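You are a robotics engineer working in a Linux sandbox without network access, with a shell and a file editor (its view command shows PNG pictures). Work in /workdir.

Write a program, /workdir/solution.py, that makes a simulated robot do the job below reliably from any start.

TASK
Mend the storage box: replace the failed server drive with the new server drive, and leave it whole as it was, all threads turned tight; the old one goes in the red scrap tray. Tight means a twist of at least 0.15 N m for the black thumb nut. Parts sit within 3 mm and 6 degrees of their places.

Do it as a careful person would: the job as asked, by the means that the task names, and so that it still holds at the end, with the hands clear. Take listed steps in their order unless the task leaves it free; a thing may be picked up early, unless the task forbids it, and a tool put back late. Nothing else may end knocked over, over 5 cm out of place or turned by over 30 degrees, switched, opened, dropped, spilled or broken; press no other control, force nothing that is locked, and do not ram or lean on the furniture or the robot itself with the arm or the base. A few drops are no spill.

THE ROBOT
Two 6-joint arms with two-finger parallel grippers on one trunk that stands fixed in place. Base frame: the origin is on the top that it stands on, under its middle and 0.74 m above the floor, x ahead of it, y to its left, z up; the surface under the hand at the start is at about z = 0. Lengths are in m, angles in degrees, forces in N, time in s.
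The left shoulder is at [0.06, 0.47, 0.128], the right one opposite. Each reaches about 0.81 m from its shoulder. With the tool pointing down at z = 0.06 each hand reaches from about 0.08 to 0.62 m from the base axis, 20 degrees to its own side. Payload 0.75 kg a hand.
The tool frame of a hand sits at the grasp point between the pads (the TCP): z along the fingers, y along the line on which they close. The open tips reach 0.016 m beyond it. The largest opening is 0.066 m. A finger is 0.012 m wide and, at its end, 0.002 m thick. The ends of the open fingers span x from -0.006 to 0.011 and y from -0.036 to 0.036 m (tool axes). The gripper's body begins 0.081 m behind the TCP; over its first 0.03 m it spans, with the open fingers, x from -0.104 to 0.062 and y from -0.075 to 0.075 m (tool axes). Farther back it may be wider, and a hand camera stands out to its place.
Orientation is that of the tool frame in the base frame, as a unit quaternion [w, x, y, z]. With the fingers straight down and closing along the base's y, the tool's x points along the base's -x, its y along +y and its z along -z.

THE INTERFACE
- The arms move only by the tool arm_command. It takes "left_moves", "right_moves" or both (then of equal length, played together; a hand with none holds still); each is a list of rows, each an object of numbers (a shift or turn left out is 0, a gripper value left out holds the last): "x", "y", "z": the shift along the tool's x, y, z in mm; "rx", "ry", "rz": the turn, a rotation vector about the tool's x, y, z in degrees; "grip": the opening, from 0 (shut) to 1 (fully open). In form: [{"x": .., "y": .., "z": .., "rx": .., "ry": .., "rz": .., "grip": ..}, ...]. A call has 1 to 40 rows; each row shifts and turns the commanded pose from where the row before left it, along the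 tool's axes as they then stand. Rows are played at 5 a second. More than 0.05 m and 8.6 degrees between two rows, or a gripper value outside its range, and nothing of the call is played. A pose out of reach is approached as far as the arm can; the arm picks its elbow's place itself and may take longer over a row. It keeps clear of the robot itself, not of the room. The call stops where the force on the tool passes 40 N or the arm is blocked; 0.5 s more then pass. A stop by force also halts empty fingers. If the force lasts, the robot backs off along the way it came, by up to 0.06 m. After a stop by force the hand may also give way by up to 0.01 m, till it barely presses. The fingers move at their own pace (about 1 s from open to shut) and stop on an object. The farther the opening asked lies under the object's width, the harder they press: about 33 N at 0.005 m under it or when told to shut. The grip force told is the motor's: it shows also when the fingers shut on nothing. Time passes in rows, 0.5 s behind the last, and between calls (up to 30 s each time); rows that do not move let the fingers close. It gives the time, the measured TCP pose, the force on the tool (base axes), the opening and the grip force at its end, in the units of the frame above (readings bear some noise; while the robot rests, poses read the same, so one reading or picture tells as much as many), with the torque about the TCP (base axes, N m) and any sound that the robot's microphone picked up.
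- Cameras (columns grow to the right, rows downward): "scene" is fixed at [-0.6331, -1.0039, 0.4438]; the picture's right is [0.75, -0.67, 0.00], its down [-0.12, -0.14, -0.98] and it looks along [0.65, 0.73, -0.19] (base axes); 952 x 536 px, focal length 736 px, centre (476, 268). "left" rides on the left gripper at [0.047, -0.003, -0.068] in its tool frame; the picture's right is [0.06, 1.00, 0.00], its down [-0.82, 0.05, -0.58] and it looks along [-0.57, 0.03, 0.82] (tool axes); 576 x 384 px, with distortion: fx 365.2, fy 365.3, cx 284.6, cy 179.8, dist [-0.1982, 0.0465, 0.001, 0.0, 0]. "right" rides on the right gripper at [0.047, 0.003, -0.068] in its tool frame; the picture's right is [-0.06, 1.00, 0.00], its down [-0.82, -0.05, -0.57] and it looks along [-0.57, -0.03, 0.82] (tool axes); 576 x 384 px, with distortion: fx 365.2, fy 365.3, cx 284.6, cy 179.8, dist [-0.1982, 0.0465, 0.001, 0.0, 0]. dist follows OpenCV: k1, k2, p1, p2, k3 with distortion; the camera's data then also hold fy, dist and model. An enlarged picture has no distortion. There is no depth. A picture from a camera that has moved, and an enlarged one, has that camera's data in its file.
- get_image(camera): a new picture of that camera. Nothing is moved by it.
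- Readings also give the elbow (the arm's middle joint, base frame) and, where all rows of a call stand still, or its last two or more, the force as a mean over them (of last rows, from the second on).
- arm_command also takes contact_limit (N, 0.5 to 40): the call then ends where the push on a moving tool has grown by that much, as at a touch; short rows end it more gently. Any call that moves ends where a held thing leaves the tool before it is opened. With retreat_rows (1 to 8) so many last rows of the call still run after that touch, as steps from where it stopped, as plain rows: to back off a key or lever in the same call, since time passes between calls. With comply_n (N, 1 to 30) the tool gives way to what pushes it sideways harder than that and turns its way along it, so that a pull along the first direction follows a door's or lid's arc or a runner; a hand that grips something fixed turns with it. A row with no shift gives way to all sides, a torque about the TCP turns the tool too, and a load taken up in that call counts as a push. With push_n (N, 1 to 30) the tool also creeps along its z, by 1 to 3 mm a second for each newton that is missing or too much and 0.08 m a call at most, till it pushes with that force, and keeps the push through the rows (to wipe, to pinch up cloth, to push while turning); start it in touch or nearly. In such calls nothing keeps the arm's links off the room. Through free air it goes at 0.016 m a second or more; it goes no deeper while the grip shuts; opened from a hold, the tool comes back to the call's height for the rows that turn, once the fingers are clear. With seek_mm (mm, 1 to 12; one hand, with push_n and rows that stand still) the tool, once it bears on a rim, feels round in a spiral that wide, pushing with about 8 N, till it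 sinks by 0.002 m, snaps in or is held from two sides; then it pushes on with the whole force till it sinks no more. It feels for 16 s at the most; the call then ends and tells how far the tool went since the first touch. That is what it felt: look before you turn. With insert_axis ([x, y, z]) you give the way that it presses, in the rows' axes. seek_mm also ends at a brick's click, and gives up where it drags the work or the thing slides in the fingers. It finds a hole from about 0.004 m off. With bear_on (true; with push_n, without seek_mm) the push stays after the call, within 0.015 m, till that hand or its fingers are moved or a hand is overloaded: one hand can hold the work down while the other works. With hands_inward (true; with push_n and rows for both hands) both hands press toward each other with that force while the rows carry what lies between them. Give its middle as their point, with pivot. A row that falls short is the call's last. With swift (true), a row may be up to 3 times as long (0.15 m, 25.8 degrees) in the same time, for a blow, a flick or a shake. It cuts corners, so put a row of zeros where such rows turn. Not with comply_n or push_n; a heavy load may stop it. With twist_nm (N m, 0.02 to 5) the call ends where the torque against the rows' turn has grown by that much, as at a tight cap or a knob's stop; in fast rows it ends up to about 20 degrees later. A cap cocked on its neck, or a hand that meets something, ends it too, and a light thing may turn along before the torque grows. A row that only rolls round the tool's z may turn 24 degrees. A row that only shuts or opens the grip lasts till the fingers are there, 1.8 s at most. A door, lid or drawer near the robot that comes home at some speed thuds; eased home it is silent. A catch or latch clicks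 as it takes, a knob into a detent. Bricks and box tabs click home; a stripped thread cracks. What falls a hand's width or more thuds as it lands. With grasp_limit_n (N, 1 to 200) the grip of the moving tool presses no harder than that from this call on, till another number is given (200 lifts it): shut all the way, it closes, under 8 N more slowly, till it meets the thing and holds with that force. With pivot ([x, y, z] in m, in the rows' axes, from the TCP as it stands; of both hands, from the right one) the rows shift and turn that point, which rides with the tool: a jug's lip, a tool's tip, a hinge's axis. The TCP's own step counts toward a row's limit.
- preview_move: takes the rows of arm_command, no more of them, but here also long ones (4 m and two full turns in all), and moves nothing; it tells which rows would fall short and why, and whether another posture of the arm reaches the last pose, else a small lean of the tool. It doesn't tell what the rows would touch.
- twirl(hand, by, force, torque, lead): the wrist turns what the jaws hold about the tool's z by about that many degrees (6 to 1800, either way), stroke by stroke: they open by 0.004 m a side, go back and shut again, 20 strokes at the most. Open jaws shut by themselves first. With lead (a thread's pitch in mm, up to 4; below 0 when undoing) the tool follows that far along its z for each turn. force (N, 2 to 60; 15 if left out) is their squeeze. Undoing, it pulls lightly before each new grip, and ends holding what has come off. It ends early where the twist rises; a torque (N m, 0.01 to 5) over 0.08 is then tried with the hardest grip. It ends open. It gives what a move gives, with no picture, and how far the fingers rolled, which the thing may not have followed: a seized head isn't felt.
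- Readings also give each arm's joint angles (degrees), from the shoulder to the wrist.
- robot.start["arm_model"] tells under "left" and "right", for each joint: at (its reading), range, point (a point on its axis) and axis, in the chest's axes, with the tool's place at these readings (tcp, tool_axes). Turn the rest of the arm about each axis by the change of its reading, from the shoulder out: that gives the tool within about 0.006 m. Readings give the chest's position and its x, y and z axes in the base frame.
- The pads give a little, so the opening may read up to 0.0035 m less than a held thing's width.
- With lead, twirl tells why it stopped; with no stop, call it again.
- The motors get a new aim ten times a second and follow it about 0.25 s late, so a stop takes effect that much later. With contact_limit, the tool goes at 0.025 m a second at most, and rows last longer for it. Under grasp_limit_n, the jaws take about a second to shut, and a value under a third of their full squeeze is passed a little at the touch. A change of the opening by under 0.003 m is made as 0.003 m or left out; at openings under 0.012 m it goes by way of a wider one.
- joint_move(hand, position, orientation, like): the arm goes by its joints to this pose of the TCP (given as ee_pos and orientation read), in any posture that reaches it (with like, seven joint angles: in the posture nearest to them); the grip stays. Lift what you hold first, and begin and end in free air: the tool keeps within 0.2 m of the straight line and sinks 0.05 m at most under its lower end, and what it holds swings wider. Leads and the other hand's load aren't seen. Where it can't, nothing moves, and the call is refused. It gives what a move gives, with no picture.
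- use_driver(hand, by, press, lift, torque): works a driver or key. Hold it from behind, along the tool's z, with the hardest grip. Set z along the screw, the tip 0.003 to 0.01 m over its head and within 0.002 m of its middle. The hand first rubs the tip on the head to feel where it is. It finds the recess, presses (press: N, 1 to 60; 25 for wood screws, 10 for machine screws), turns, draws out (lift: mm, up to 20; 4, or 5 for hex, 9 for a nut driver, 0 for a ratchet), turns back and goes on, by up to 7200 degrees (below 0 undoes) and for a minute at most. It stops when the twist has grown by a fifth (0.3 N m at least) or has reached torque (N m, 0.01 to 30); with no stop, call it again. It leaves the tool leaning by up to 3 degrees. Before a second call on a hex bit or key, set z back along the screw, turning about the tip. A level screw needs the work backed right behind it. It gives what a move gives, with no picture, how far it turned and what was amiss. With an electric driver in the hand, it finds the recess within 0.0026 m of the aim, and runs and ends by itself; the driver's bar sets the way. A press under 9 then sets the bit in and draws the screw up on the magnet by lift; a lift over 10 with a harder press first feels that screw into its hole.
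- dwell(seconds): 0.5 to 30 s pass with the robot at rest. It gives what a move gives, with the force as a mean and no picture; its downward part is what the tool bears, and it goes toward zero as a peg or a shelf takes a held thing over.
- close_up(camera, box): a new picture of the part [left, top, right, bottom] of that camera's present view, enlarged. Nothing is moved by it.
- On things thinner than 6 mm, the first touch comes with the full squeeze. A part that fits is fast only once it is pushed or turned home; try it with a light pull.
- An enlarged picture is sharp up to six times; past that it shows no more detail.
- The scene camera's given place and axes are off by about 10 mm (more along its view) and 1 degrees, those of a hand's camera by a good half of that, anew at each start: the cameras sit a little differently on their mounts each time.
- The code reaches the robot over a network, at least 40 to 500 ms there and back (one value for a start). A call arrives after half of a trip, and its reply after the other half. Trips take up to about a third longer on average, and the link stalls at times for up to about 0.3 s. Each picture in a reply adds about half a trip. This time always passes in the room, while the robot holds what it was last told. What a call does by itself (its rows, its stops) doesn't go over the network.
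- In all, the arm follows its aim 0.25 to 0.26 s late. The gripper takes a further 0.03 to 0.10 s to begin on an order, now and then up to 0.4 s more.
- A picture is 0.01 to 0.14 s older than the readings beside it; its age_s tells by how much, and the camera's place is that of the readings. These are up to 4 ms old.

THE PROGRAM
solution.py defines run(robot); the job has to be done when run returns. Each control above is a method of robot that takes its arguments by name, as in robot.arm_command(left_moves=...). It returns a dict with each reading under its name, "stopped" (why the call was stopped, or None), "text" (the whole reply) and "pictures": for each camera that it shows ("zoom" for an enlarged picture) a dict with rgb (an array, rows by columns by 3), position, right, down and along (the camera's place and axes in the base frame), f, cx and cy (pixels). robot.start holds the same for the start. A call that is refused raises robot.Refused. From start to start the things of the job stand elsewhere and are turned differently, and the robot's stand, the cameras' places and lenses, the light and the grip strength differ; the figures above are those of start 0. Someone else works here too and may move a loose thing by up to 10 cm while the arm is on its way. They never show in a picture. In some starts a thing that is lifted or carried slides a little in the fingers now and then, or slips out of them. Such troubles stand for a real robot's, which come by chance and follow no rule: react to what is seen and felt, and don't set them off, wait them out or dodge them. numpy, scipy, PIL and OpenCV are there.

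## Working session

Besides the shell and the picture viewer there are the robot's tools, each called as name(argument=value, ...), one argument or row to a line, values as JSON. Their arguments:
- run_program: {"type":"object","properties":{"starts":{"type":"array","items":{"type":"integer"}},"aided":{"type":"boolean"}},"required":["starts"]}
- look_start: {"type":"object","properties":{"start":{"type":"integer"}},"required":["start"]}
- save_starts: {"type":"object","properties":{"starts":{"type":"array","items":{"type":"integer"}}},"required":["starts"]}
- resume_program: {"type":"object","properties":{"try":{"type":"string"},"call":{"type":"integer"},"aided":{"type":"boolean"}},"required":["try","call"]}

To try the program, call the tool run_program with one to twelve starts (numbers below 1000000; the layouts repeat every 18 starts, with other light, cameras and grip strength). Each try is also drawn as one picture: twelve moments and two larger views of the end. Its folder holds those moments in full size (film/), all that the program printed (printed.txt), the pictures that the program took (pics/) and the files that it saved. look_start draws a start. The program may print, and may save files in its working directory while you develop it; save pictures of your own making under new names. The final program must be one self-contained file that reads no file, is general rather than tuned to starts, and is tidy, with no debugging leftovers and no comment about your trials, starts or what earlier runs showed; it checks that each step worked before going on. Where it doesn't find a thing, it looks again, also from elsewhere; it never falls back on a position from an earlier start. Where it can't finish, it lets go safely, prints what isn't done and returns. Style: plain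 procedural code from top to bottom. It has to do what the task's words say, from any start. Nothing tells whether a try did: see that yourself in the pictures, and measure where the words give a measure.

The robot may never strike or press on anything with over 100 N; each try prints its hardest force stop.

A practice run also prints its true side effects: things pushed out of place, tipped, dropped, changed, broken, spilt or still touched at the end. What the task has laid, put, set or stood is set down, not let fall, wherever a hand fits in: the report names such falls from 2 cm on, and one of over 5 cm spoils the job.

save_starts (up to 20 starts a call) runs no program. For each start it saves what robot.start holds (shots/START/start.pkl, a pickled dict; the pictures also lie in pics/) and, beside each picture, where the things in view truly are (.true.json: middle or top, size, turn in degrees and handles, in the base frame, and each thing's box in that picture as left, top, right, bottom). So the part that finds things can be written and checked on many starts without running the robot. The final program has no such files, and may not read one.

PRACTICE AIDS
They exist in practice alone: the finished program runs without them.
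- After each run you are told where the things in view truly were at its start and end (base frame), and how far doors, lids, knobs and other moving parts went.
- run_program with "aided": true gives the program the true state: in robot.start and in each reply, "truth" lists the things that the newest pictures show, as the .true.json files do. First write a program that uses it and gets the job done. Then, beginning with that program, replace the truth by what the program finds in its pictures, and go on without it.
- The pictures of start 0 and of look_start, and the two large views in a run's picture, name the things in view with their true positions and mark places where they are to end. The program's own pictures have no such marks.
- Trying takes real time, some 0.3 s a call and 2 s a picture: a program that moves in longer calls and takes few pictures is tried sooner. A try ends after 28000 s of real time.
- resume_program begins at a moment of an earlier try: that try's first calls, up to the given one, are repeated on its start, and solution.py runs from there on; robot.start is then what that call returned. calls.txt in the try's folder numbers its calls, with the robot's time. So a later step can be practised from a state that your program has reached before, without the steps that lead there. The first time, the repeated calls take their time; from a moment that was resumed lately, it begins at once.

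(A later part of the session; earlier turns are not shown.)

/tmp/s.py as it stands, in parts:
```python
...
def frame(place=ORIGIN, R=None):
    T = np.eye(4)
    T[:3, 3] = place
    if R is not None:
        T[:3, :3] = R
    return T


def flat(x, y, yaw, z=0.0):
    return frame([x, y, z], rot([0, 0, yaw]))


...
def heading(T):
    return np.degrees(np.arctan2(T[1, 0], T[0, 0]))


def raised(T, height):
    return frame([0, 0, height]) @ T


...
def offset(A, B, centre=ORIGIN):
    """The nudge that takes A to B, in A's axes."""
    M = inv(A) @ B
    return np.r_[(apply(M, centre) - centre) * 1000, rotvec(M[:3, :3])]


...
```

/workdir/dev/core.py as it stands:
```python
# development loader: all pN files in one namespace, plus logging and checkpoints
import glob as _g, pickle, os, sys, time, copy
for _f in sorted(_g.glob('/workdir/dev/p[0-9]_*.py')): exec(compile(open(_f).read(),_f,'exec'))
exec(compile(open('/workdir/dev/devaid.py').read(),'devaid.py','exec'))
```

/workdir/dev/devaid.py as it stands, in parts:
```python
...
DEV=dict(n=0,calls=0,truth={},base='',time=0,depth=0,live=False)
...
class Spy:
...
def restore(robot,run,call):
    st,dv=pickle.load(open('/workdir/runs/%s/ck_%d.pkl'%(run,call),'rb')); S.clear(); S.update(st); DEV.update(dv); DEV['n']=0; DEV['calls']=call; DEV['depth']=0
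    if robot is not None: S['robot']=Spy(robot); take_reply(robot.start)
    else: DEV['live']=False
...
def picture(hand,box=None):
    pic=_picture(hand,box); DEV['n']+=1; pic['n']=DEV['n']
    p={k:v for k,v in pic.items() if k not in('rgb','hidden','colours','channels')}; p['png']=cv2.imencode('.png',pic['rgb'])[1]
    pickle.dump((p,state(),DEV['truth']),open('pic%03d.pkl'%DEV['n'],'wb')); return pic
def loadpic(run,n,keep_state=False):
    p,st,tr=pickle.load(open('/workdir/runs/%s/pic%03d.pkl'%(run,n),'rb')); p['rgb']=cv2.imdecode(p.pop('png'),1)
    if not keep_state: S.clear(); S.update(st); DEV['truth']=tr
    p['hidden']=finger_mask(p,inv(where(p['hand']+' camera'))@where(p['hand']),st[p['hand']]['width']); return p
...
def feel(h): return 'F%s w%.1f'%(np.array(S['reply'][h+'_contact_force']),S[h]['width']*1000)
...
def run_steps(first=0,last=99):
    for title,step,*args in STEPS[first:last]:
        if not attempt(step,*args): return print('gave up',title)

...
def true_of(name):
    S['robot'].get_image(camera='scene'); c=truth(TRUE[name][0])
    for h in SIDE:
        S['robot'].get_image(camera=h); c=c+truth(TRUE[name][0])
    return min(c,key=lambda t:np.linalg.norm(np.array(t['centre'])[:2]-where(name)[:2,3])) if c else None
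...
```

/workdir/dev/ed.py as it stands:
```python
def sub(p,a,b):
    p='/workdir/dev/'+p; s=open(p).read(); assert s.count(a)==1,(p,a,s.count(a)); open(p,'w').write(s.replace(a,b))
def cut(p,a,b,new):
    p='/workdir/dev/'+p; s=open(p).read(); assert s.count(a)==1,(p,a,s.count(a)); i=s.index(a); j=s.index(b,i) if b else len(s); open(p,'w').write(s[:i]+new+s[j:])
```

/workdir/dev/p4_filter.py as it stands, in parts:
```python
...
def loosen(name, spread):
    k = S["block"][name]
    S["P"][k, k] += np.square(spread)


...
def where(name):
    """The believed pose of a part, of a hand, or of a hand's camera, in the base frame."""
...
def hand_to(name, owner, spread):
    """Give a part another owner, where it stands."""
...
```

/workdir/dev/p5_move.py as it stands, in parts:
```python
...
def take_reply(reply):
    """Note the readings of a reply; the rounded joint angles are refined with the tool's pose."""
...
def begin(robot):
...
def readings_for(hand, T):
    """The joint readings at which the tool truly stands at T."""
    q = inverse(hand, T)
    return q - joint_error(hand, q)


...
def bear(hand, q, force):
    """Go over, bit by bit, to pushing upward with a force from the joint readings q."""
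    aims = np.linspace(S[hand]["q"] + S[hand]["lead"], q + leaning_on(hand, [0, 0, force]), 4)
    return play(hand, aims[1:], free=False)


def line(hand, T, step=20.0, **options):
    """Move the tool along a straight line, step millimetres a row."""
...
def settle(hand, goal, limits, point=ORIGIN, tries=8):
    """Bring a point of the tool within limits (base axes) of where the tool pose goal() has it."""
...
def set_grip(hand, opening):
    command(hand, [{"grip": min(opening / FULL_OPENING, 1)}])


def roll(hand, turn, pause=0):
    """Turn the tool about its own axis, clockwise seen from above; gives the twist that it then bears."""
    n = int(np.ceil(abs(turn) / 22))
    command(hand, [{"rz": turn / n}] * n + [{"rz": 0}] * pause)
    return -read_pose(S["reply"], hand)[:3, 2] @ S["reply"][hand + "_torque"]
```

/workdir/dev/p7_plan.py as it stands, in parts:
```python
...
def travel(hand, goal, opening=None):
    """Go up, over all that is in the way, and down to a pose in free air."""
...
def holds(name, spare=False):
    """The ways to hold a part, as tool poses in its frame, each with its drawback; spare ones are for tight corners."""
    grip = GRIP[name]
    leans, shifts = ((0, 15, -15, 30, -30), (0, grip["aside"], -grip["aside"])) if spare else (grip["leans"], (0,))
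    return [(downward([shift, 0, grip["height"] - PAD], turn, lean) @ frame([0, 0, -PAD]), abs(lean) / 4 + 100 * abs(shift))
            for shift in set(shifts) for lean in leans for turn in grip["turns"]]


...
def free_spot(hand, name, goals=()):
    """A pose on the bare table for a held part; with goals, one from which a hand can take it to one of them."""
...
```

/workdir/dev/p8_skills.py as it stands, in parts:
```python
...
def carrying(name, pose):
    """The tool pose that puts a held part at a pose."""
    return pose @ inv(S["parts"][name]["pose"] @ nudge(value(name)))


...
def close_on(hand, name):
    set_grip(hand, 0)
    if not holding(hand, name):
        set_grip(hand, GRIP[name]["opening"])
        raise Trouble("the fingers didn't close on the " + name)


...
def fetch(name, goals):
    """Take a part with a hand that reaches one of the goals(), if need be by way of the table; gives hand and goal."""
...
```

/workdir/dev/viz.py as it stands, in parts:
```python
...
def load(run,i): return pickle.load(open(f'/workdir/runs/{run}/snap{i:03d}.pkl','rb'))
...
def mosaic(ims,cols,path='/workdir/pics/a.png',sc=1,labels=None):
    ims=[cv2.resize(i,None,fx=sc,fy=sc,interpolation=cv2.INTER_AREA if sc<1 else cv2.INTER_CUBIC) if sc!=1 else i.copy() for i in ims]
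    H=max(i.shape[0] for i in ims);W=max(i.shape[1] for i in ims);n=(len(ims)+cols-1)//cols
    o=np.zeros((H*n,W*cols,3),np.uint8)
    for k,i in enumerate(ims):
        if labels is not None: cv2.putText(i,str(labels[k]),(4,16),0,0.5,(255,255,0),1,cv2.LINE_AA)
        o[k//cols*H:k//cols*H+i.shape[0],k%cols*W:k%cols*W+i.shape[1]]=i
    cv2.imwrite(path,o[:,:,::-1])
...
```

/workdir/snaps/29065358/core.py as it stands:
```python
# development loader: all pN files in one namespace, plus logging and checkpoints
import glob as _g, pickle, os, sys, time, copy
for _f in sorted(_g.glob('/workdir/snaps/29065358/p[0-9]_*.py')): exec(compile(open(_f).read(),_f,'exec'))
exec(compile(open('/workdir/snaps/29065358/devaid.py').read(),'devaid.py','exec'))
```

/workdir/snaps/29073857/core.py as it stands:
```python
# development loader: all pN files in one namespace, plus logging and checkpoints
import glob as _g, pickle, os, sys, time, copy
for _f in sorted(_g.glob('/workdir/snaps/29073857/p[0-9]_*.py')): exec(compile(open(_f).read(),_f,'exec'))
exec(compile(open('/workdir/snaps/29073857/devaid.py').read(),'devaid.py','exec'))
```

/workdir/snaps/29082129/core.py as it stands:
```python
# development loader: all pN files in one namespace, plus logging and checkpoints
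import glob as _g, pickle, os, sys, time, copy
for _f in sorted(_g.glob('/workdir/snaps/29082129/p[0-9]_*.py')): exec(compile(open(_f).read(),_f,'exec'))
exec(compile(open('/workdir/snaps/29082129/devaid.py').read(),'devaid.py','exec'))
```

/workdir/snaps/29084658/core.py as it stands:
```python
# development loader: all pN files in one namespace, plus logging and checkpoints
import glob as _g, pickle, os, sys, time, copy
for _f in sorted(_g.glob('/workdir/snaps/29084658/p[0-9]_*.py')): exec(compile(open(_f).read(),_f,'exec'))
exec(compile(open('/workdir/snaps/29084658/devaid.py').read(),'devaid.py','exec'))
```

View /workdir/runs/045_start57/film.png

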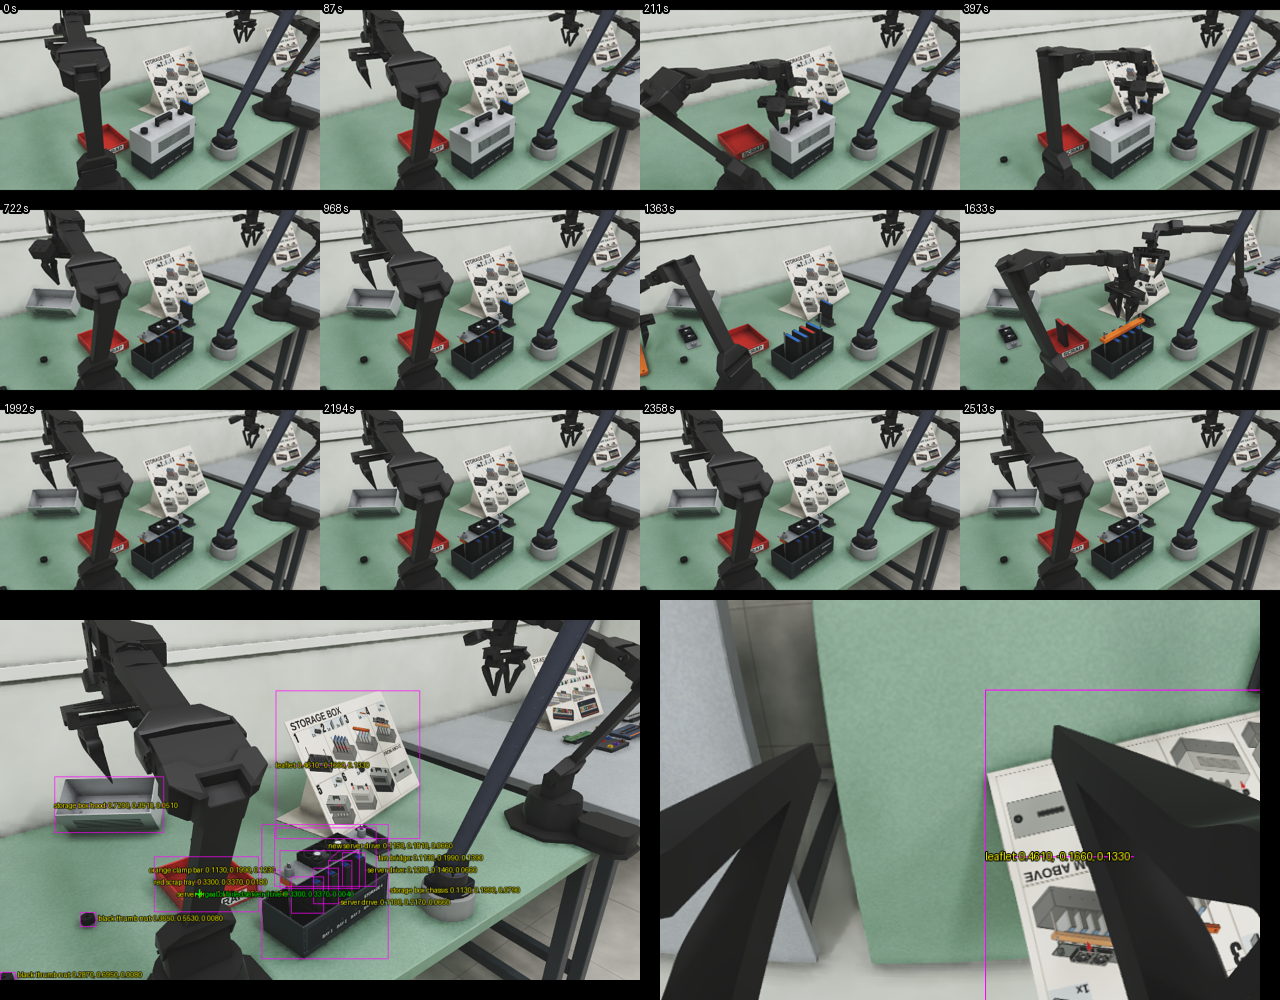

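```bash
cd /workdir; cat dev/sh.py | head -30; python3 dev/sh.py runs/045_start57 67,68,69,69f,70,71 3 0.75 0.8; sed -n 275,286p runs/045_start57/calls.txt | cut -c1-250
```

```text
# usage: sh.py run n1,n2,... [cols] [scale] [gamma]   (fit overlays if n has an f suffix)
import sys
from core import *
from viz import mosaic
run=sys.argv[1]; L=sys.argv[2].split(','); cols=int(sys.argv[3]) if len(sys.argv)>3 else 3; sc=float(sys.argv[4]) if len(sys.argv)>4 else 1; g=float(sys.argv[5]) if len(sys.argv)>5 else 1
ims=[]
for n in L:
    if n.endswith('f'): im=cv2.imread('/workdir/runs/%s/fit%03d.jpg'%(run,int(n[:-1])))[:,:,::-1]
    elif n.endswith('m'): im=cv2.imread(sorted(__import__('glob').glob('/workdir/runs/%s/film/*'%run))[int(n[:-1])])[:,:,::-1]; im=cv2.resize(im,(576,int(576*im.shape[0]/im.shape[1])))
    else: im=loadpic(run,int(n))['rgb']
    ims.append((255*(im/255.)**g).astype(np.uint8))
mosaic(ims,cols,sc=sc,labels=L)
275 529.1 s arm_command
276 529.2 s get_image
277 531.6 s arm_command
278 534.0 s arm_command
279 535.2 s arm_command
280 537.8 s arm_command
281 538.0 s get_image
282 543.8 s arm_command
283 549.0 s arm_command
284 549.1 s get_image
285 556.4 s arm_command
286 556.5 s get_imageTraceback (most recent call last):
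  File "/workdir/dev/sh.py", line 10, in <module>
    else: im=loadpic(run,int(n))['rgb']
             ~~~~~~~^^^^^^^^^^^^
  File "devaid.py", line 43, in loadpic
FileNotFoundError: [Errno 2] No such file or directory: '/workdir/runs/runs/045_start57/pic067.pkl'
```

```bash
cd /workdir/dev; python3 sh.py 045_start57 67,68,69,69f,70,71 3 0.75 0.8
```

```text
(no output)
```

View /workdir/pics/a.png

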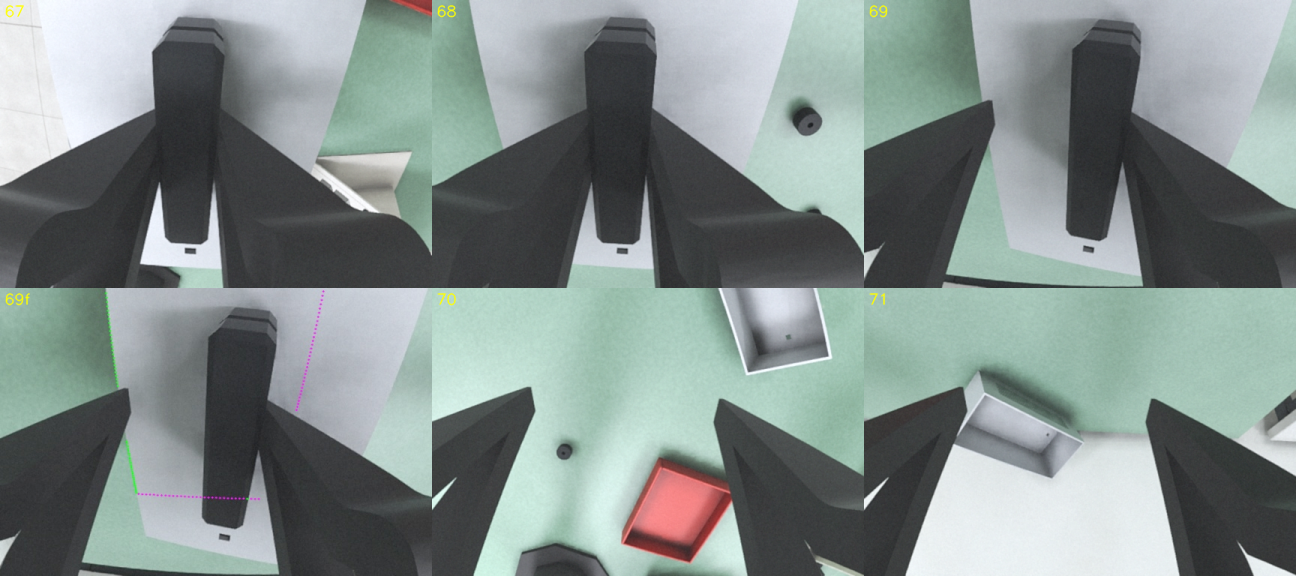

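```bash
cd /workdir; for d in runs/045* runs/043*; do echo $d $(grep 'close_on.*hood' $d/trace.txt | grep -o 'w[0-9.]* ') $(grep -A2 'let_go.*hood' $d/trace.txt | grep pic | head -1 | cut -c1-80); done; cd dev; python3 - <<'EOF'
from core import *
from viz import mosaic
ims=[]
for n in (66,68,69):
    im=loadpic('045_start57',n)['rgb'][100:260,200:400]
    ims.append(cv2.resize((255*(im/255.)**0.5).astype(np.uint8),None,fx=2.2,fy=2.2,interpolation=cv2.INTER_CUBIC))
mosaic(ims,3,sc=1,labels=['66','68','69'])
EOF
```

```text
runs/045_start17 w13.8 w14.0 pic 69 r hood 1.00 n96 e1.00 [-0.3 -0.2 -1.3 0. 0.1 -0.2]
runs/045_start57 w13.7 pic 69 l hood 0.41 n42 e0.09 [ 0.7 8.3 -1.4 0.4 0. 1.1] REJECTED
runs/045_start59 w12.5 w12.5 pic 69 r hood 0.96 n87 e0.94 [ 1. 0.3 -0.3 -0.3 0.2 0.1]
runs/045_start66 w13.3 w13.7 pic 93 r hood 1.00 n100 e1.00 [ 0.8 1.5 0.8 0.1 -0.2 -0. ]
runs/045_start67 w13.8 w13.8 pic 69 r hood 0.99 n95 e0.99 [-11.3 0.4 0.5 0. 0.6 0.2]
runs/045_start8 w13.5 w13.8 pic 69 r hood 0.99 n103 e0.98 [-0.8 -0.1 -0.3 -0. 0.1 0.1]
runs/045_start81 w13.3 w13.5 pic 69 r hood 1.00 n93 e1.00 [ 0.1 -0.2 0.9 -0.1 -0.1 0. ]
runs/045_start82 w13.4 w13.4 pic 69 r hood 1.00 n93 e1.00 [-0.5 -0.1 -1.2 -0. 0.1 -0. ]
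runs/045_start83 w13.9 w13.9 pic 69 r hood 1.00 n92 e1.00 [ 0.3 1. -0.5 -0.1 0.1 -0.2]
runs/045_start84 w13.7 w14.0 pic 68 r hood 1.00 n96 e1.00 [ 0.6 0.6 0.7 0.1 -0.1 -0.2]
runs/045_start85 w14.0 w14.1 pic 69 r hood 1.00 n88 e1.00 [ 0.5 0.1 -0.4 -0. -0.1 -0.1]
runs/045_start86 w13.9 w13.9 pic 69 r hood 1.00 n98 e1.00 [ 0.5 0.2 -0.6 -0.1 -0.1 -0.2]
runs/043_start57 w13.2 w13.7 pic 68 l hood 1.00 n99 e1.00 [-0.8 0.3 -2.6 -0.1 0.2 0.1]
runs/043_start58 w13.7 w13.7 pic 69 r hood 1.00 n87 e1.00 [-0.2 0.3 0.6 0. 0. -0.1]
runs/043_start59 w12.5 pic 70 r hood 0.99 n93 e0.98 [-0.7 0.1 -0.7 -0.2 -0. -0.4]
runs/043_start60 w13.6 w14.1 pic 69 l hood 1.00 n90 e1.00 [-0.1 0.5 -0.5 0.1 0. 0.1]
runs/043_start61 w13.8 w13.8 pic 69 l hood 1.00 n87 e1.00 [-0.2 0.2 -1.4 0.2 0. 0.1]
runs/043_start62 w13.9 w13.9 pic 70 r hood 1.00 n101 e1.00 [-0. 0.1 -0.1 -0. 0.1 -0.1]
runs/043_start63 w13.6 w13.9 pic 69 r hood 1.00 n96 e1.00 [ 0.3 -0.2 0.7 -0.1 -0.1 0.1]
runs/043_start64 w13.6 w13.3 pic 69 r hood 1.00 n99 e1.00 [-1.3 -0. -0.9 -0. 0.1 0. ]
runs/043_start65 w13.3 w13.4 pic 69 r hood 1.00 n92 e1.00 [-0.4 -0.1 -0.3 -0.1 0.1 0.1]
runs/043_start66
runs/043_start67 w13.7 pic 69 r hood 0.99 n92 e0.99 [ 0.1 0.3 -0.5 0.1 0. -0. ]
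runs/043_start68 w13.5 w14.0 pic 69 r hood 0.36 n32 e0.09 [ 0.4 4.6 -0.3 0.1 0. 0.9] REJECTED
```

View /workdir/pics/a.png

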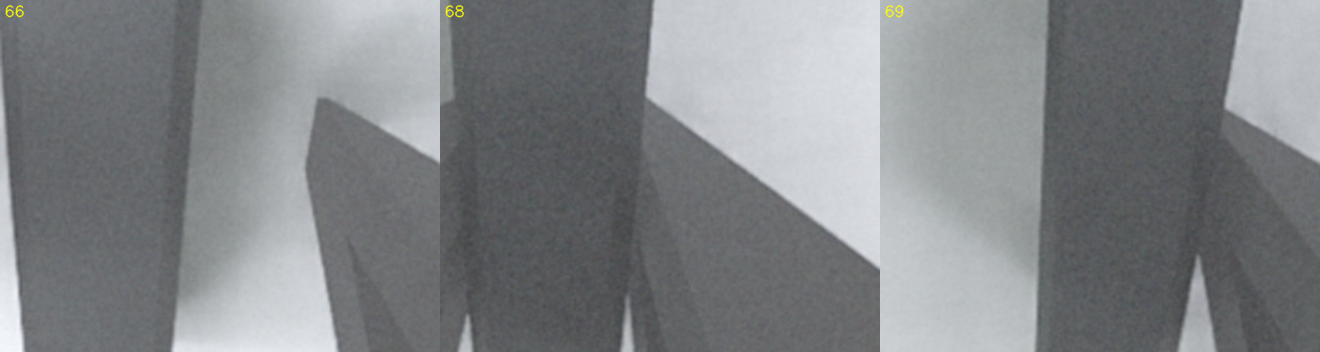

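```bash
cd /workdir; grep -B8 -A14 'let_go.*hood' runs/043_start68/trace.txt | head -40 | cut -c1-170; grep -A2 'let_go' runs/04[35]*/trace.txt | grep REJ | cut -c1-150
```

```text
   = line right (508 -620 142 y-180 t10) -> None [ 1.7  0.4 -1.1] F[ 3.7 -1.4 -1. ] w13.5 #277
  = travel right (508 -620 142 y-180 t10) -> None [ 1.7  0.4 -1.1] F[ 3.7 -1.4 -1. ] w13.5 #277
   pic 68 r hood 1.00 n75 e1.00 [-1.3 -0.   0.3 -0.   3.7  0.1] 
   pic 68 r hood 1.00 n75 e1.00 [-0.9 -0.   0.3 -0.   3.9  0.1] 
  = check_hold hood . -> None off seat [531.6 317.5 -27.8   2.8   2.9 -82.2] #278
  = line right (508 -620 111 y-180 t6) -> None [-2.3 -0.3 -1.9] F[-1.   0.1 -3. ] w13.5 #279
  = settle right . -> 0.3406 [-0.8 -0.1 -0.5 -0.1  0.  -0.1] #280
  = line right (508 -620 101 y-180 t6) -> None [ 1.2 -0.3  0.9] F[ 2.9 -0.8 -1.4] w13.5 #281
  > let_go right hood #281
   = line right (508 -620 147 y-180 t6) -> None [ 2.3 -1.2 -3.3] F[ 5.8 -2.9 -1.9] w45.5 #283
  pic 69 r hood 0.36 n32 e0.09 [ 0.4  4.6 -0.3  0.1  0.   0.9] REJECTED
  > locate hood right #284
    = line right (510 -621 206 y180 t6) -> None [-2.5  0.  -0.3] F[-4.3  0.2 -4.6] w45.5 #285
   = travel right (511 -638 253 y-80 t15) -> None [1.7 1.8 1.4] F[ 1.1  0.2 -2. ] w66.0 #286
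   pic 70 r hood 0.10 n12 e0.10 [ 8.8 -4.2 -0.4 -0.1 -0.2  0.8] REJECTED
    [288 arm_command] heard: thud
   = travel right (421 -540 203 y140 t25) -> None [-1.7 -2.2  4.6] F[-0.7 -0.7  0.9] w66.0 #288
   pic 71 r hood 0.31 n40 e0.19 [ 0.5 14.1  2.6  0.4  0.   8.5] REJECTED
   > identify hood . 0 #289
    pic 70 r hood 0.13 n14 e0.05 [ -0.7  12.5  -0.1  -0.1   0.1 -20.8] REJECTED
    pic 71 r hood 0.12 n6 e0.13 [ -9.3 -43.9   2.4  -0.3   0.1  14.6] REJECTED
    pic 70 r hood 0.26 n33 e0.08 [ 2.8 34.5 -1.6  0.4 -0.1 -6.2] REJECTED
    pic 71 r hood 0.15 n8 e0.20 [-2.1 31.6  1.4  0.2  0.   4.8] REJECTED
--
  pic 169 r hood 1.00 n75 e1.00 [-0.2  0.   0.1  0.   0.3 -0. ] 
  pic 170 l hood 0.96 n88 e0.89 [ 0.2 -0.3 -0.3  0.  -0.1  0.1] 
  pic 169 r hood 1.00 n75 e1.00 [-0.2  0.   0.1  0.   0.3 -0. ] 
  pic 170 l hood 0.97 n89 e0.89 [ 0.3 -0.4 -0.3  0.1 -0.1  0.1] 
  pic 169 chassis no edges
  pic 170 l chassis 0.82 n19 e0.86 [ 0.1 -0.1 -0.  -0.   0.  -0. ] 
 = check_hold hood . -> None off seat [-1.1 -0.6  3.9 -0.1  0.1  0.1] #593
 = line right (279 -53 172 y-98 t8) -> None [-0.4  0.4  1.6] F[ 2.7  1.6 -0.5] w14.0 #594
 > let_go right hood chassis #594
  = line right (278 -53 219 y-98 t8) -> None [-0.5 -1.3  0.8] F[-1.9 -1.8 -2.7] w45.0 #596
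 > confirm_seat hood . #596
  pic 171 r chassis 0.73 n5 e0.67 [ 0.1 -0.9 -0.  -0.  -0.   0.2] 
  pic 171 r hood 1.00 n85 e1.00 [ 0.3  0.4 -0.2 -0.1 -0.1  0. ] 
  pic 172 l chassis 0.85 n28 e0.89 [0.4 0.5 0.2 0.  0.  0. ] 
  pic 172 l hood 0.96 n97 e0.91 [-0.  -0.3  0.1  0.3 -0.1 -0. ] 
  seat [-0.5  0.3  0.3  0.2 -0.1 -0.4]
runs/043_start68/trace.txt-  pic 69 r hood 0.36 n32 e0.09 [ 0.4  4.6 -0.3  0.1  0.   0.9] REJECTED
runs/045_start57/trace.txt-  pic 69 l hood 0.41 n42 e0.09 [ 0.7  8.3 -1.4  0.4  0.   1.1] REJECTED
```

```bash
cd /workdir/dev
cat >> devaid.py <<'EOF'

def clings(hand,name):
    loosen(name,[3,8,0.3,0.3,0.3,2]); before=where(name); f=see(picture(hand),name,0.6)
    return (offset(before,where(name))[1] if f else 99), (inv(where(hand))@where(name))[1,3]*1000
def exp_stick(robot):
    begin(Spy(robot)); run_steps(0,4); name='hood'; hand,_=fetch(name,tuple); spot=free_spot(hand,name); res={}
    travel(hand,carrying(name,raised(spot,0.04)))
    for k in range(45):
        h=GRIP[name]['height']; w=S[hand]['width']
        roll(hand,60); roll(hand,-60)
        line(hand, carrying(name, raised(spot, 0.008)), 8)
        line(hand, carrying(name, raised(spot, -0.0015)), 3, free=False, contact_limit=12)
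        hand_to(name,None,[0.7,0.7,1,.5,.5,.5]); set_grip(hand,0.045); d,y=clings(hand,name)
        res.setdefault(h,[]).append('%.1f:%.0f'%(w*1000,d))
        if abs(d)>5:
            print('stuck',h,k,'%.1f %.1f'%(d,y),end=' | ')
            for rem in ('press','regrip','tilt','press2'):
                T=where(hand)
                if rem=='press': line(hand,raised(T,-0.003),2,free=False,contact_limit=10); bear(hand,S[hand]['q'],-8); line(hand,T,2,free=False)
                if rem=='press2': bear(hand,S[hand]['q'],-20); line(hand,T,2,free=False)
                if rem=='regrip': set_grip(hand,0.02); set_grip(hand,0.045)
                if rem=='tilt': line(hand,T@frame(R=rot([0,15,0])),free=False); line(hand,T,free=False)
                set_grip(hand,0.06); d,y=clings(hand,name); set_grip(hand,0.045); print(rem,'%.1f %.1f'%(d,y),end=' | ')
                if abs(d)<3: break
            print()
        put(name, flat(*where(name)[:2, 3], heading(where(name)), 0), [1.5, 1.5, 0.5, 0.2, 0.2, 1])
        hold=inv(where(name))@where(hand); GRIP[name]['height']=h=(0.103,0.103,0.109,0.115)[(k+1)%4]
        T=min((where(name)@H for H,_ in holds(name)),key=lambda T:np.linalg.norm(gap(T,where(hand))[3:]))
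        line(hand,T,8); settle(hand,lambda:T,[1,1,1,.7,.7,1],tries=3); close_on(hand,name); hand_to(name,hand,[.4]*6); line(hand,raised(where(hand),0.04),5)
    for h in res: print(h,' '.join(res[h]))
EOF
./snap.sh "exp_stick(robot)"
```

```text
/workdir/snaps/29092610
```

run_program(
  starts=[57,68],
  aided=true,
)

```text
start 57: the program crashed; ended at 1182 s after 705 calls; force stops 0; side effects: none; picture: runs/046_start57/film.png
truly, at the start (base frame, m): storage box chassis middle [0.113, 0.199, 0.079], turned -82.0 degrees; storage box hood middle [0.113, 0.199, 0.125], turned -82.0 degrees; new server drive middle [0.258, -0.045, 0.054], turned -90.0 degrees; black thumb nut middle [0.1, 0.288, 0.158], turned -82.0 degrees; black thumb nut middle [0.125, 0.11, 0.158], turned -82.0 degrees; scrap tray top [0.33, 0.337, 0.004], turned -89.0 degrees; red scrap tray middle [0.33, 0.337, 0.018], turned -89.0 degrees; leaflet middle [0.461, -0.166, 0.133], turned -75.0 degrees
truly, at the end (base frame, m): storage box chassis middle [0.113, 0.199, 0.079], turned -82.0 degrees; orange clamp bar middle [0.113, 0.199, 0.123], turned -82.0 degrees; fan bridge middle [0.113, 0.199, 0.139], turned -82.0 degrees; storage box hood middle [0.528, 0.496, 0.056], turned 81.0 degrees; server drive middle [0.105, 0.253, 0.066], turned -82.0 degrees; server drive middle [0.11, 0.217, 0.066], turned -82.0 degrees; new server drive middle [0.258, -0.045, 0.054], turned -90.0 degrees; server drive middle [0.12, 0.146, 0.066], turned -82.0 degrees; black thumb nut middle [0.364, 0.554, 0.008], turned 81.0 degrees; black thumb nut middle [0.286, 0.695, 0.008], turned 80.0 degrees; failed server drive middle [0.115, 0.181, 0.066], turned -82.0 degrees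; scrap tray top [0.33, 0.337, 0.004], turned -89.0 degrees; red scrap tray middle [0.33, 0.337, 0.018], turned -89.0 degrees; leaflet middle [0.461, -0.166, 0.133], turned -75.0 degrees
Traceback (most recent call last):
  File "solution.py", line 5, in run
    exp_stick(robot)
    ~~~~~~~~~^^^^^^^
  File "devaid.py", line 172, in exp_stick
  File "/workdir/snaps/29092610/p5_move.py", line 176, in roll
    command(hand, [{"rz": turn / n}] * n + [{"rz": 0}] * pause)
    ~~~~~~~^^^^^^^^^^^^^^^^^^^^^^^^^^^^^^^^^^^^^^^^^^^^^^^^^^^^
  File "devaid.py", line 143, in command
  File "/workdir/snaps/29092610/p5_move.py", line 84, in command
    raise Trouble("the %s has slipped out of the fingers" % name)
core.Trouble: the hood has slipped out of the fingers

start 68: the program crashed; ended at 1052 s after 546 calls; force stops 0; side effects: none; picture: runs/046_start68/film.png
truly, at the start (base frame, m): storage box chassis middle [0.278, -0.048, 0.079], turned -98.0 degrees; storage box hood middle [0.278, -0.048, 0.125], turned -98.0 degrees; new server drive middle [0.158, -0.195, 0.054], turned -90.0 degrees; black thumb nut middle [0.291, 0.041, 0.158], turned -98.0 degrees; black thumb nut middle [0.266, -0.137, 0.158], turned -98.0 degrees; scrap tray top [0.237, 0.192, 0.004], turned 2.0 degrees; red scrap tray middle [0.237, 0.192, 0.018], turned 2.0 degrees; leaflet middle [0.548, -0.227, 0.133], turned -106.0 degrees
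truly, at the end (base frame, m): storage box chassis middle [0.278, -0.048, 0.079], turned -98.0 degrees; orange clamp bar middle [0.278, -0.048, 0.123], turned -98.0 degrees; fan bridge middle [0.278, -0.048, 0.139], turned -98.0 degrees; storage box hood middle [0.49, -0.62, 0.056], turned -1.0 degrees; server drive middle [0.285, 0.006, 0.066], turned -98.0 degrees; server drive middle [0.28, -0.03, 0.066], turned -98.0 degrees; new server drive middle [0.158, -0.195, 0.054], turned -90.0 degrees; server drive middle [0.27, -0.101, 0.066], turned -98.0 degrees; black thumb nut middle [0.446, 0.243, 0.008], turned 52.0 degrees; failed server drive middle [0.275, -0.066, 0.066], turned -98.0 degrees; scrap tray top [0.237, 0.192, 0.004], turned 2.0 degrees; leaflet middle [0.548, -0.227, 0.133], turned -106.0 degrees; red scrap tray middle [0.237, 0.192, 0.018], turned 2.0 degrees
Traceback (most recent call last):
  File "solution.py", line 5, in run
    exp_stick(robot)
    ~~~~~~~~~^^^^^^^
  File "devaid.py", line 191, in exp_stick
  File "devaid.py", line 81, in g
  File "/workdir/snaps/29092610/p5_move.py", line 133, in line
    return play(hand, [readings_for(hand, between(A, T, s)) for s in shares], **options)
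  File "/workdir/snaps/29092610/p5_move.py", line 103, in play
    if command(hand, rows, free, **options):
       ~~~~~~~^^^^^^^^^^^^^^^^^^^^^^^^^^^^^
  File "devaid.py", line 143, in command
  File "/workdir/snaps/29092610/p5_move.py", line 84, in command
    raise Trouble("the %s has slipped out of the fingers" % name)
core.Trouble: the hood has slipped out of the fingers
```

```bash
cd /workdir; for s in 57 68; do grep -E 'close_on|pic .* hood|STOPPED|heard' runs/046_start$s/trace.txt | awk '/close_on/{printf "\n%s ", $(NF-1)} /pic/{printf "%s %s %s %s %s %s|", $5,$8,$9,$10,$11,$NF} /STOPPED|heard/{printf "%s", $0}' | tail -48 | cut -c1-140; echo; done
```

```text
w22.3 
w22.8 
w21.4 
w22.8 
w22.6 
w21.4 
w22.8 
w22.6 1.00 [-0. -0.1 0.2 0.1 ]|1.00 [-0. -0. 0.1 0.1 ]|1.00 [ 0.1 -0. 0.1 ]|
w13.2 0.96 [-0. 0.1 0. -0. 0.1]|0.96 [-0. 0.1 0. 0. 0.1]|1.00 [ 0.2 -0.4 -1.4 ]|
w15.6 1.00 [ 0.8 -0. -3.6 ]|
w15.6 1.00 [ 0.7 0.2 -2.1 0.2]|
w15.6 1.00 [ 0.8 0. -1.8 ]|
w15.6 1.00 [ 0.7 -0.2 -1.7 ]|
w13.9 1.00 [ 0. 0.3 -1.3 ]|
w15.6 1.00 [ 0.2 0. -1.5 0.3]|
w15.6 1.00 [ 0.3 0.4 -0.7 0.3]|
w13.9 1.00 [ 0.3 0.7 -0.7 0.2]|
w14.2 1.00 [-0.1 -1.8 -0.4 -0.1 ]|
w15.6 1.00 [ 0.2 -0.3 -0.7 0.1]|
w15.6 1.00 [ 0.5 1.1 0. 0.1]|
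w13.9 1.00 [ 0.2 -1.2 -0.4 0.1]|
w13.7 1.00 [ 0.6 0.5 -0.4 0.1]|
w15.6 1.00 [ 0.5 -1.8 -0.3 0.2]|
w15.6 1.00 [ 0.1 0. 0. 0.1]|
w13.7 1.00 [ 0.1 -0.2 -0.1 0.1]|
w13.9 1.00 [ 0. -0. -0.2 0.1]|
w15.6 1.00 [ 0.2 0.1 -0.4 ]|
w15.6   [488 STOPPED] stopped in row 6 (left hand): the force on the tool changed by as much as was asked; the commanded pose now lies on th
w13.0 1.00 [ 1.1 -1.2 0.9 -0.1]|
w13.4 1.00 [ 0.3 -1.4 1.3 0.3]|
w15.6 1.00 [-0.3 1.3 0.2 -0.2 0.2]|
w15.6 1.00 [-0.1 0.4 0. 0.1 0.1]|
w13.9 1.00 [ 0. -0.2 0.1 ]|
w13.7 1.00 [ 0.2 -0.9 0.3 ]|
w15.6 1.00 [-0.2 0.6 0.4 -0. ]|
w15.6 1.00 [ 0. 0.4 -0.2 ]|
w13.9 1.00 [ 0.1 -0.4 0.2 0.4]|
w13.9 1.00 [-0. -1.4 0.7 0. 0.2]|
w15.6 1.00 [-0.4 1.8 0.2 0.5 ]|
w15.6 1.00 [-0.1 -1.7 -0.1 0. 0.2]|
w13.7 1.00 [ 0.1 -0.2 -0.4 0.2]|
w13.9   [644 STOPPED] stopped in row 7 (left hand): the force on the tool changed by as much as was asked; the commanded pose now lies on th
w15.6 1.00 [ 0.1 -0.2 0.2 0.1]|
w15.6 1.00 [-0.1 0.3 0.2 0.1 0.2]|
w13.7 1.00 [-0.1 -0.3 -0.4 -0.3 0.2]|
w13.7 1.00 [ 0.3 0.4 0.4 0.1]|
w15.6   [698 STOPPED] stopped in row 5 (left hand): the force on the tool changed by as much as was asked; the commanded pose now lies on th
w15.6  [705 STOPPED] stopped in row 3 (left hand): the held thing left the tool; the commanded pose is now the measured one


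w21.2 
w22.5 
w22.7 
w21.2 
w22.6 
w22.5 
w21.3 
w22.7 
w22.7 
w21.2 
w22.7 
w22.5 
w21.2 
w22.7 
w22.1 
w22.5 1.00 [-0. 0. 0. 0. -0.]|1.00 [ 0. 0. 0.1 ]|1.00 [-0.1 0. 0. 0.1 ]|
w13.9 1.00 [-0.1 0.4 0.1 -0.1 ]|1.00 [-0.2 0.3 0.1 0.1 ]|0.98 [ 4.3 -1.5 -1. 0.2]|
w15.3 0.99 [ 1.4 -1. -0.9 0.1]|
w15.5 0.98 [ 2.4 -1.2 0.3 ]|
w15.5 0.97 [ 2. -2.6 1.6 0.1]|
w15.3 0.99 [-4.2 -0.6 -1.9 0.2 -0.1]|
w15.3 0.98 [ 2.4 -1.6 -0.6 0.1]|
w15.5 0.97 [ 0.2 -1.5 1.1 -0.1]|
w15.5 0.98 [ 3.8 -1.9 2.1 0.2]|
w15.5   [381 STOPPED] stopped in row 7 (right hand): the force on the tool changed by as much as was asked; the commanded pose now lies on t
w15.3 0.97 [-1.2 -0.4 -1.2 -0.1 -0.1]|
w15.5 0.98 [ 3.1 -1.5 -0.5 ]|
w15.5   [415 STOPPED] stopped in row 8 (right hand): the force on the tool changed by as much as was asked; the commanded pose now lies on t
w15.5 0.97 [-3.9 -0.3 -1.6 0.2 -0.1]|
w15.3 0.99 [-1.9 -0.7 -1.2 0. ]|
w15.5 0.98 [ 2.4 -1.1 0.7 ]|
w15.5 0.97 [ 2.9 -2.6 2.3 0.2]|
w15.3   [472 STOPPED] stopped in row 7 (right hand): the force on the tool changed by as much as was asked; the commanded pose now lies on t
w15.3 0.97 [-1.1 -0. -1.7 0.1 ]|
w15.5 0.99 [-0.2 -1.1 -1.4 0.2 -0.1]|
w15.5 0.99 [ 4.8 -2.1 1.7 ]|
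w15.3 0.97 [-3.8 -0.7 -1.3 0.1 -0.1]|
w15.3 0.99 [-1.1 -0.8 -1. 0.1 0.1]|
w15.5 0.99 [ 1.7 -1.5 0.6 0.1]|
w15.5   [546 STOPPED] stopped in row 8 (right hand): the held thing left the tool; the commanded pose is now the measured one
```

```bash
cd /workdir/dev; cat t_slides.py; export OMP_NUM_THREADS=1; python3 t_slides.py 039 040 043 045 2>&1 | tail -60 | cut -c1-200
```

```text
# in-hand pose of held parts (tool z depth and x) over the pictures of a run
import sys,glob; sys.path.insert(0,'/workdir/dev')
from core import *
for run in sys.argv[1:]:
    last={}; out=[]
    for f in sorted(glob.glob('/workdir/runs/%s/pic*.pkl'%run)):
        try: p,st,tr=pickle.load(open(f,'rb'))
        except Exception: continue
        S.clear(); S.update(st)
        held={n:pt['owner'] for n,pt in S['parts'].items() if pt['owner'] in SIDE}
        for n in list(last):
            if n not in held:
                seq=last.pop(n); T0=seq[0][1]
                d=np.array([offset(T0,T,np.array([0,0,GRIP[n]['height']])) for _,T in seq])
                if np.abs(d[:,:3]).max()>1.6 or np.abs(d[:,3:]).max()>4: out.append('%s pics %d-%d: '%(n,seq[0][0],seq[-1][0])+' '.join(str(np.round(x).astype(int)) for x,y in zip(d[1:],d) if np.abs(x-y).max()>1.2))
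                else: out.append('.')
        for n,h in held.items(): last.setdefault(n,[]).append((p['n'],inv(where(h))@where(n)))
    print(run,''.join(o if o=='.' else '\n   '+o[:260]+' ' for o in out))
039 
040 
043 
045 
```

```bash
cd /workdir/dev; export OMP_NUM_THREADS=1; python3 t_slides.py $(cd ../runs; ls -d 039* 040* 043* 045*) 2>&1 | cut -c1-170
```

```text
039_start11 .........
   hood pics 138-144: [ 1 -2  0  0  0  0] ..
039_start12 .............
039_start15 ............
039_start16 ............
039_start20 ............
039_start9 ............
040_start9 ....
043_start57 .......
   bar pics 115-137: [ 3 -1 -2  0  2  0] [ 4 -1 -3  0  3  0] [ 4 -1 -3  0  5  0] ..
   left nut pics 174-180: [ 0  0 -4  0  1  0] 
   left nut pics 186-192: [ 0  0 -3  0  1  0] [ 0  0 -5  0  2  0] 
043_start58 ......
   new drive pics 99-112: [-1  0 -3  1  0  0] ......
043_start59 .........
043_start60 ............
043_start61 ............
043_start62 .............
043_start63 ........
   bridge pics 128-134: [ 0 -2  0  0  0  0] ...
043_start64 ............
043_start65 .........
   hood pics 135-141: [2 1 0 0 0 0] ..
043_start66 
043_start67 ...
043_start68 ............
045_start17 .............
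045_start57 ......
   new drive pics 230-234: [-1 -1  1  0  0  0] .
   bridge pics 255-265: [ 0 -1 -4  0  1  0] 
045_start59 ............
045_start66 ...........
045_start67 ......
   new drive pics 103-109: [ 1  0 -3  1  0  0] .....
045_start8 .............
045_start81 .......
   bar pics 112-118: [-1 -1 -2  0 -1  0] ....
045_start82 .......
   bar pics 110-116: [ 1 -1 -2  0  0  0] ....
045_start83 ........
   bridge pics 122-128: [-1  0 -4  0  1  0] ...
045_start84 .......
   bar pics 118-124: [ 0 -1 -2  0  1  0] ....
045_start85 ............
045_start86 ......
   new drive pics 98-102: [ 0  0 -3  0  0  0] ..
   hood pics 135-141: [-3  0  0  0  0  0] [-1  0  0  1  0  0] ..
```

```bash
cd /workdir/dev; cat >> devaid.py <<'EOF'
def restore_pic(robot,run,call,n,calls):
    restore(robot,run,call); st=pickle.load(open('/workdir/runs/%s/pic%03d.pkl'%(run,n),'rb'))[1]
    for h in SIDE: st[h]['lens']=S[h]['lens']
    S.update(st); DEV['calls']=calls; take_reply(robot.start)
def exp_unstick(robot,run,ck,n,calls,hand,rems):
    restore_pic(robot,run,ck,n,calls); name='hood'; picture(hand); print(true_of(name))
    T=raised(where(hand),-0.046); line(hand,T,6,free=False,contact_limit=10); picture(hand)
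    for rem in rems:
        T=where(hand)
        if rem[0]=='p': bear(hand,S[hand]['q'],-int(rem[1:])); print(gap(where(hand),T),feel(hand)); line(hand,T,2,free=False)
        if rem=='regrip': set_grip(hand,0.0); print(feel(hand)); set_grip(hand,0.045)
        if rem=='tilt': line(hand,T@frame(R=rot([0,15,0])),free=False); line(hand,T,free=False)
        line(hand,raised(T,0.02),6); picture(hand); t=true_of(name); print(rem,t['centre'],t['tilt']); line(hand,T,6,free=False,contact_limit=10)
EOF
./snap.sh "exp_unstick(robot,'045_start57',257,69,281,'left',['none','regrip','p6','p12','tilt','p20'])"
```

```text
/workdir/snaps/29094616
```

resume_program(
  try="045_start57",
  call=281,
  aided=true,
)

```text
start 57: the program ran to its end; ended at 594 s after 52 calls; force stops 0; side effects: wj nas hood is still touched; picture: runs/047_start57/film.png
truly, at the start (base frame, m): storage box chassis middle [0.113, 0.199, 0.079], turned -82.0 degrees; storage box hood middle [0.113, 0.199, 0.125], turned -82.0 degrees; new server drive middle [0.258, -0.045, 0.054], turned -90.0 degrees; black thumb nut middle [0.1, 0.288, 0.158], turned -82.0 degrees; black thumb nut middle [0.125, 0.11, 0.158], turned -82.0 degrees; scrap tray top [0.33, 0.337, 0.004], turned -89.0 degrees; red scrap tray middle [0.33, 0.337, 0.018], turned -89.0 degrees; leaflet middle [0.461, -0.166, 0.133], turned -75.0 degrees
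truly, at the end (base frame, m): storage box chassis middle [0.113, 0.199, 0.079], turned -82.0 degrees; orange clamp bar middle [0.113, 0.199, 0.123], turned -82.0 degrees; fan bridge middle [0.113, 0.199, 0.139], turned -82.0 degrees; storage box hood middle [0.503, 0.491, 0.073], turned 91.0 degrees; server drive middle [0.105, 0.253, 0.066], turned -82.0 degrees; server drive middle [0.11, 0.217, 0.066], turned -82.0 degrees; new server drive middle [0.258, -0.045, 0.054], turned -90.0 degrees; server drive middle [0.12, 0.146, 0.066], turned -82.0 degrees; black thumb nut middle [0.365, 0.553, 0.008], turned 71.0 degrees; black thumb nut middle [0.287, 0.695, 0.008], turned 78.0 degrees; failed server drive middle [0.115, 0.181, 0.066], turned -82.0 degrees; scrap tray top [0.33, 0.337, 0.004], turned -89.0 degrees; red scrap tray middle [0.33, 0.337, 0.018], turned -89.0 degrees; leaflet middle [0.461, -0.166, 0.133], turned -75.0 degrees
{'name': 'storage box hood', 'centre': [0.502, 0.493, 0.104], 'size': [0.22, 0.104, 0.112], 'yaw': 91.0, 'tilt': 8, 'foot_top_z': [0.041, 0.168]}
none [0.504, 0.493, 0.079] 9
F[-1.1 -1.2  0.5] w14.9
regrip [0.503, 0.491, 0.081] 8
[-4.3  0.3 -5.1  0.2  1.   0.1] F[-4.1 -0.7 -3.7] w44.9
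p6 [0.501, 0.492, 0.083] 9
[ -6.8   0.5 -11.4   0.2   2.2  -0. ] F[-2.5  0.5 -2.5] w44.9
p12 [0.504, 0.492, 0.086] 9
tilt [0.501, 0.491, 0.091] 10
[ -7.1   0.1 -20.6   0.1   3.   -0.2] F[0.8 0.4 1.1] w44.6
p20 [0.503, 0.491, 0.09] 9
```

```bash
cd /workdir/dev; cut -c1-150 ../runs/047_start57/trace.txt | head -14; cat > /tmp/e.py <<'EOF'
from ed import *
cut('devaid.py','def exp_unstick',None,'''def exp_unstick(robot,run,ck,n,calls,hand,rems):
    restore_pic(robot,run,ck,n,calls); name='hood'; picture(hand); print(true_of(name))
    T=raised(where(hand),-0.046)
    for rem in rems:
        line(hand,T,6,free=False); print('down',gap(where(hand),T),feel(hand),end=' '); t=true_of(name); print(t['centre'],t['tilt'])
        if rem[0]=='p': bear(hand,readings_for(hand,T),-int(rem[1:])); print(gap(where(hand),T),feel(hand)); line(hand,T,2,free=False)
        if rem[0]=='d': line(hand,raised(T,-int(rem[1:])/1000),2,free=False); print(gap(where(hand),T),feel(hand)); line(hand,T,2,free=False)
        if rem=='regrip': set_grip(hand,0.0); print(feel(hand)); set_grip(hand,0.045)
        if rem=='tilt': line(hand,T@frame(R=rot([0,15,0])),free=False); line(hand,T,free=False)
        line(hand,raised(T,0.03),6); picture(hand); t=true_of(name); print(rem,t['centre'],t['tilt'])
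''')
EOF
PYTHONPATH=. python3 /tmp/e.py; ./snap.sh "exp_unstick(robot,'045_start57',257,69,281,'left',['none','regrip','d3','d6','p12','tilt','p20'])"
```

```text
 = line left (528 499 105 y-90 t1) -> None [ 1.9 -0.5  1.7] F[ 3.2  1.1 -2. ] w44.6 #286
 = line left (530 499 126 y-90 t0) -> None [ 1.  -0.6 -0.9] F[ 4.5  0.8 -2.4] w44.6 #288
 = line left (530 499 106 y-90 t0) -> None [-0.6 -0.7  1.7] F[-2.2 -0.9 -2.2] w44.6 #293
 = line left (529 498 128 y-90 t0) -> None [-0.8 -0.7 -0.7] F[ 1.5  1.  -3.2] w44.9 #296
 = line left (529 498 108 y-90 t0) -> None [-0.4 -0.1  2.1] F[-1.4  0.6 -3.1] w44.9 #301
 = line left (529 498 110 y-89 t0) -> None [1.1 0.3 0.9] F[ 4.7  0.8 -3. ] w44.9 #303
 = line left (529 498 130 y-89 t0) -> None [-0.6 -0.1 -1.1] F[-0.5 -0.6 -3.8] w44.9 #304
 = line left (529 498 110 y-89 t0) -> None [ 0.9 -0.2  2.7] F[ 2.6  0.7 -2.4] w44.9 #309
 = line left (529 498 113 y-89 t1) -> None [ 0.1  0.9 -0. ] F[ 1.9  0.6 -2. ] w44.9 #311
 = line left (529 498 133 y-89 t1) -> None [ 1.2 -0.1 -0.7] F[ 0.2  0.2 -4.1] w44.9 #312
 = line left (529 498 113 y-89 t1) -> None [ 0.2 -0.3  2.6] F[ 3.3  0.2 -1.9] w44.9 #317
 = line left (530 497 115 y-90 t15) -> None [-0.4 -0.6  4.3] F[-0.1 -0.7 -2.3] w44.9 #318
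 = line left (530 497 115 y-89 t1) -> None [-1.7 -0.9 -1.1] F[ 1.2  0.7 -2.9] w44.9 #319
 = line left (530 497 135 y-89 t1) -> None [-1.6 -0.1  1.7] F[-3.6 -0.4 -4.7] w44.9 #320
/workdir/snaps/29095615
```

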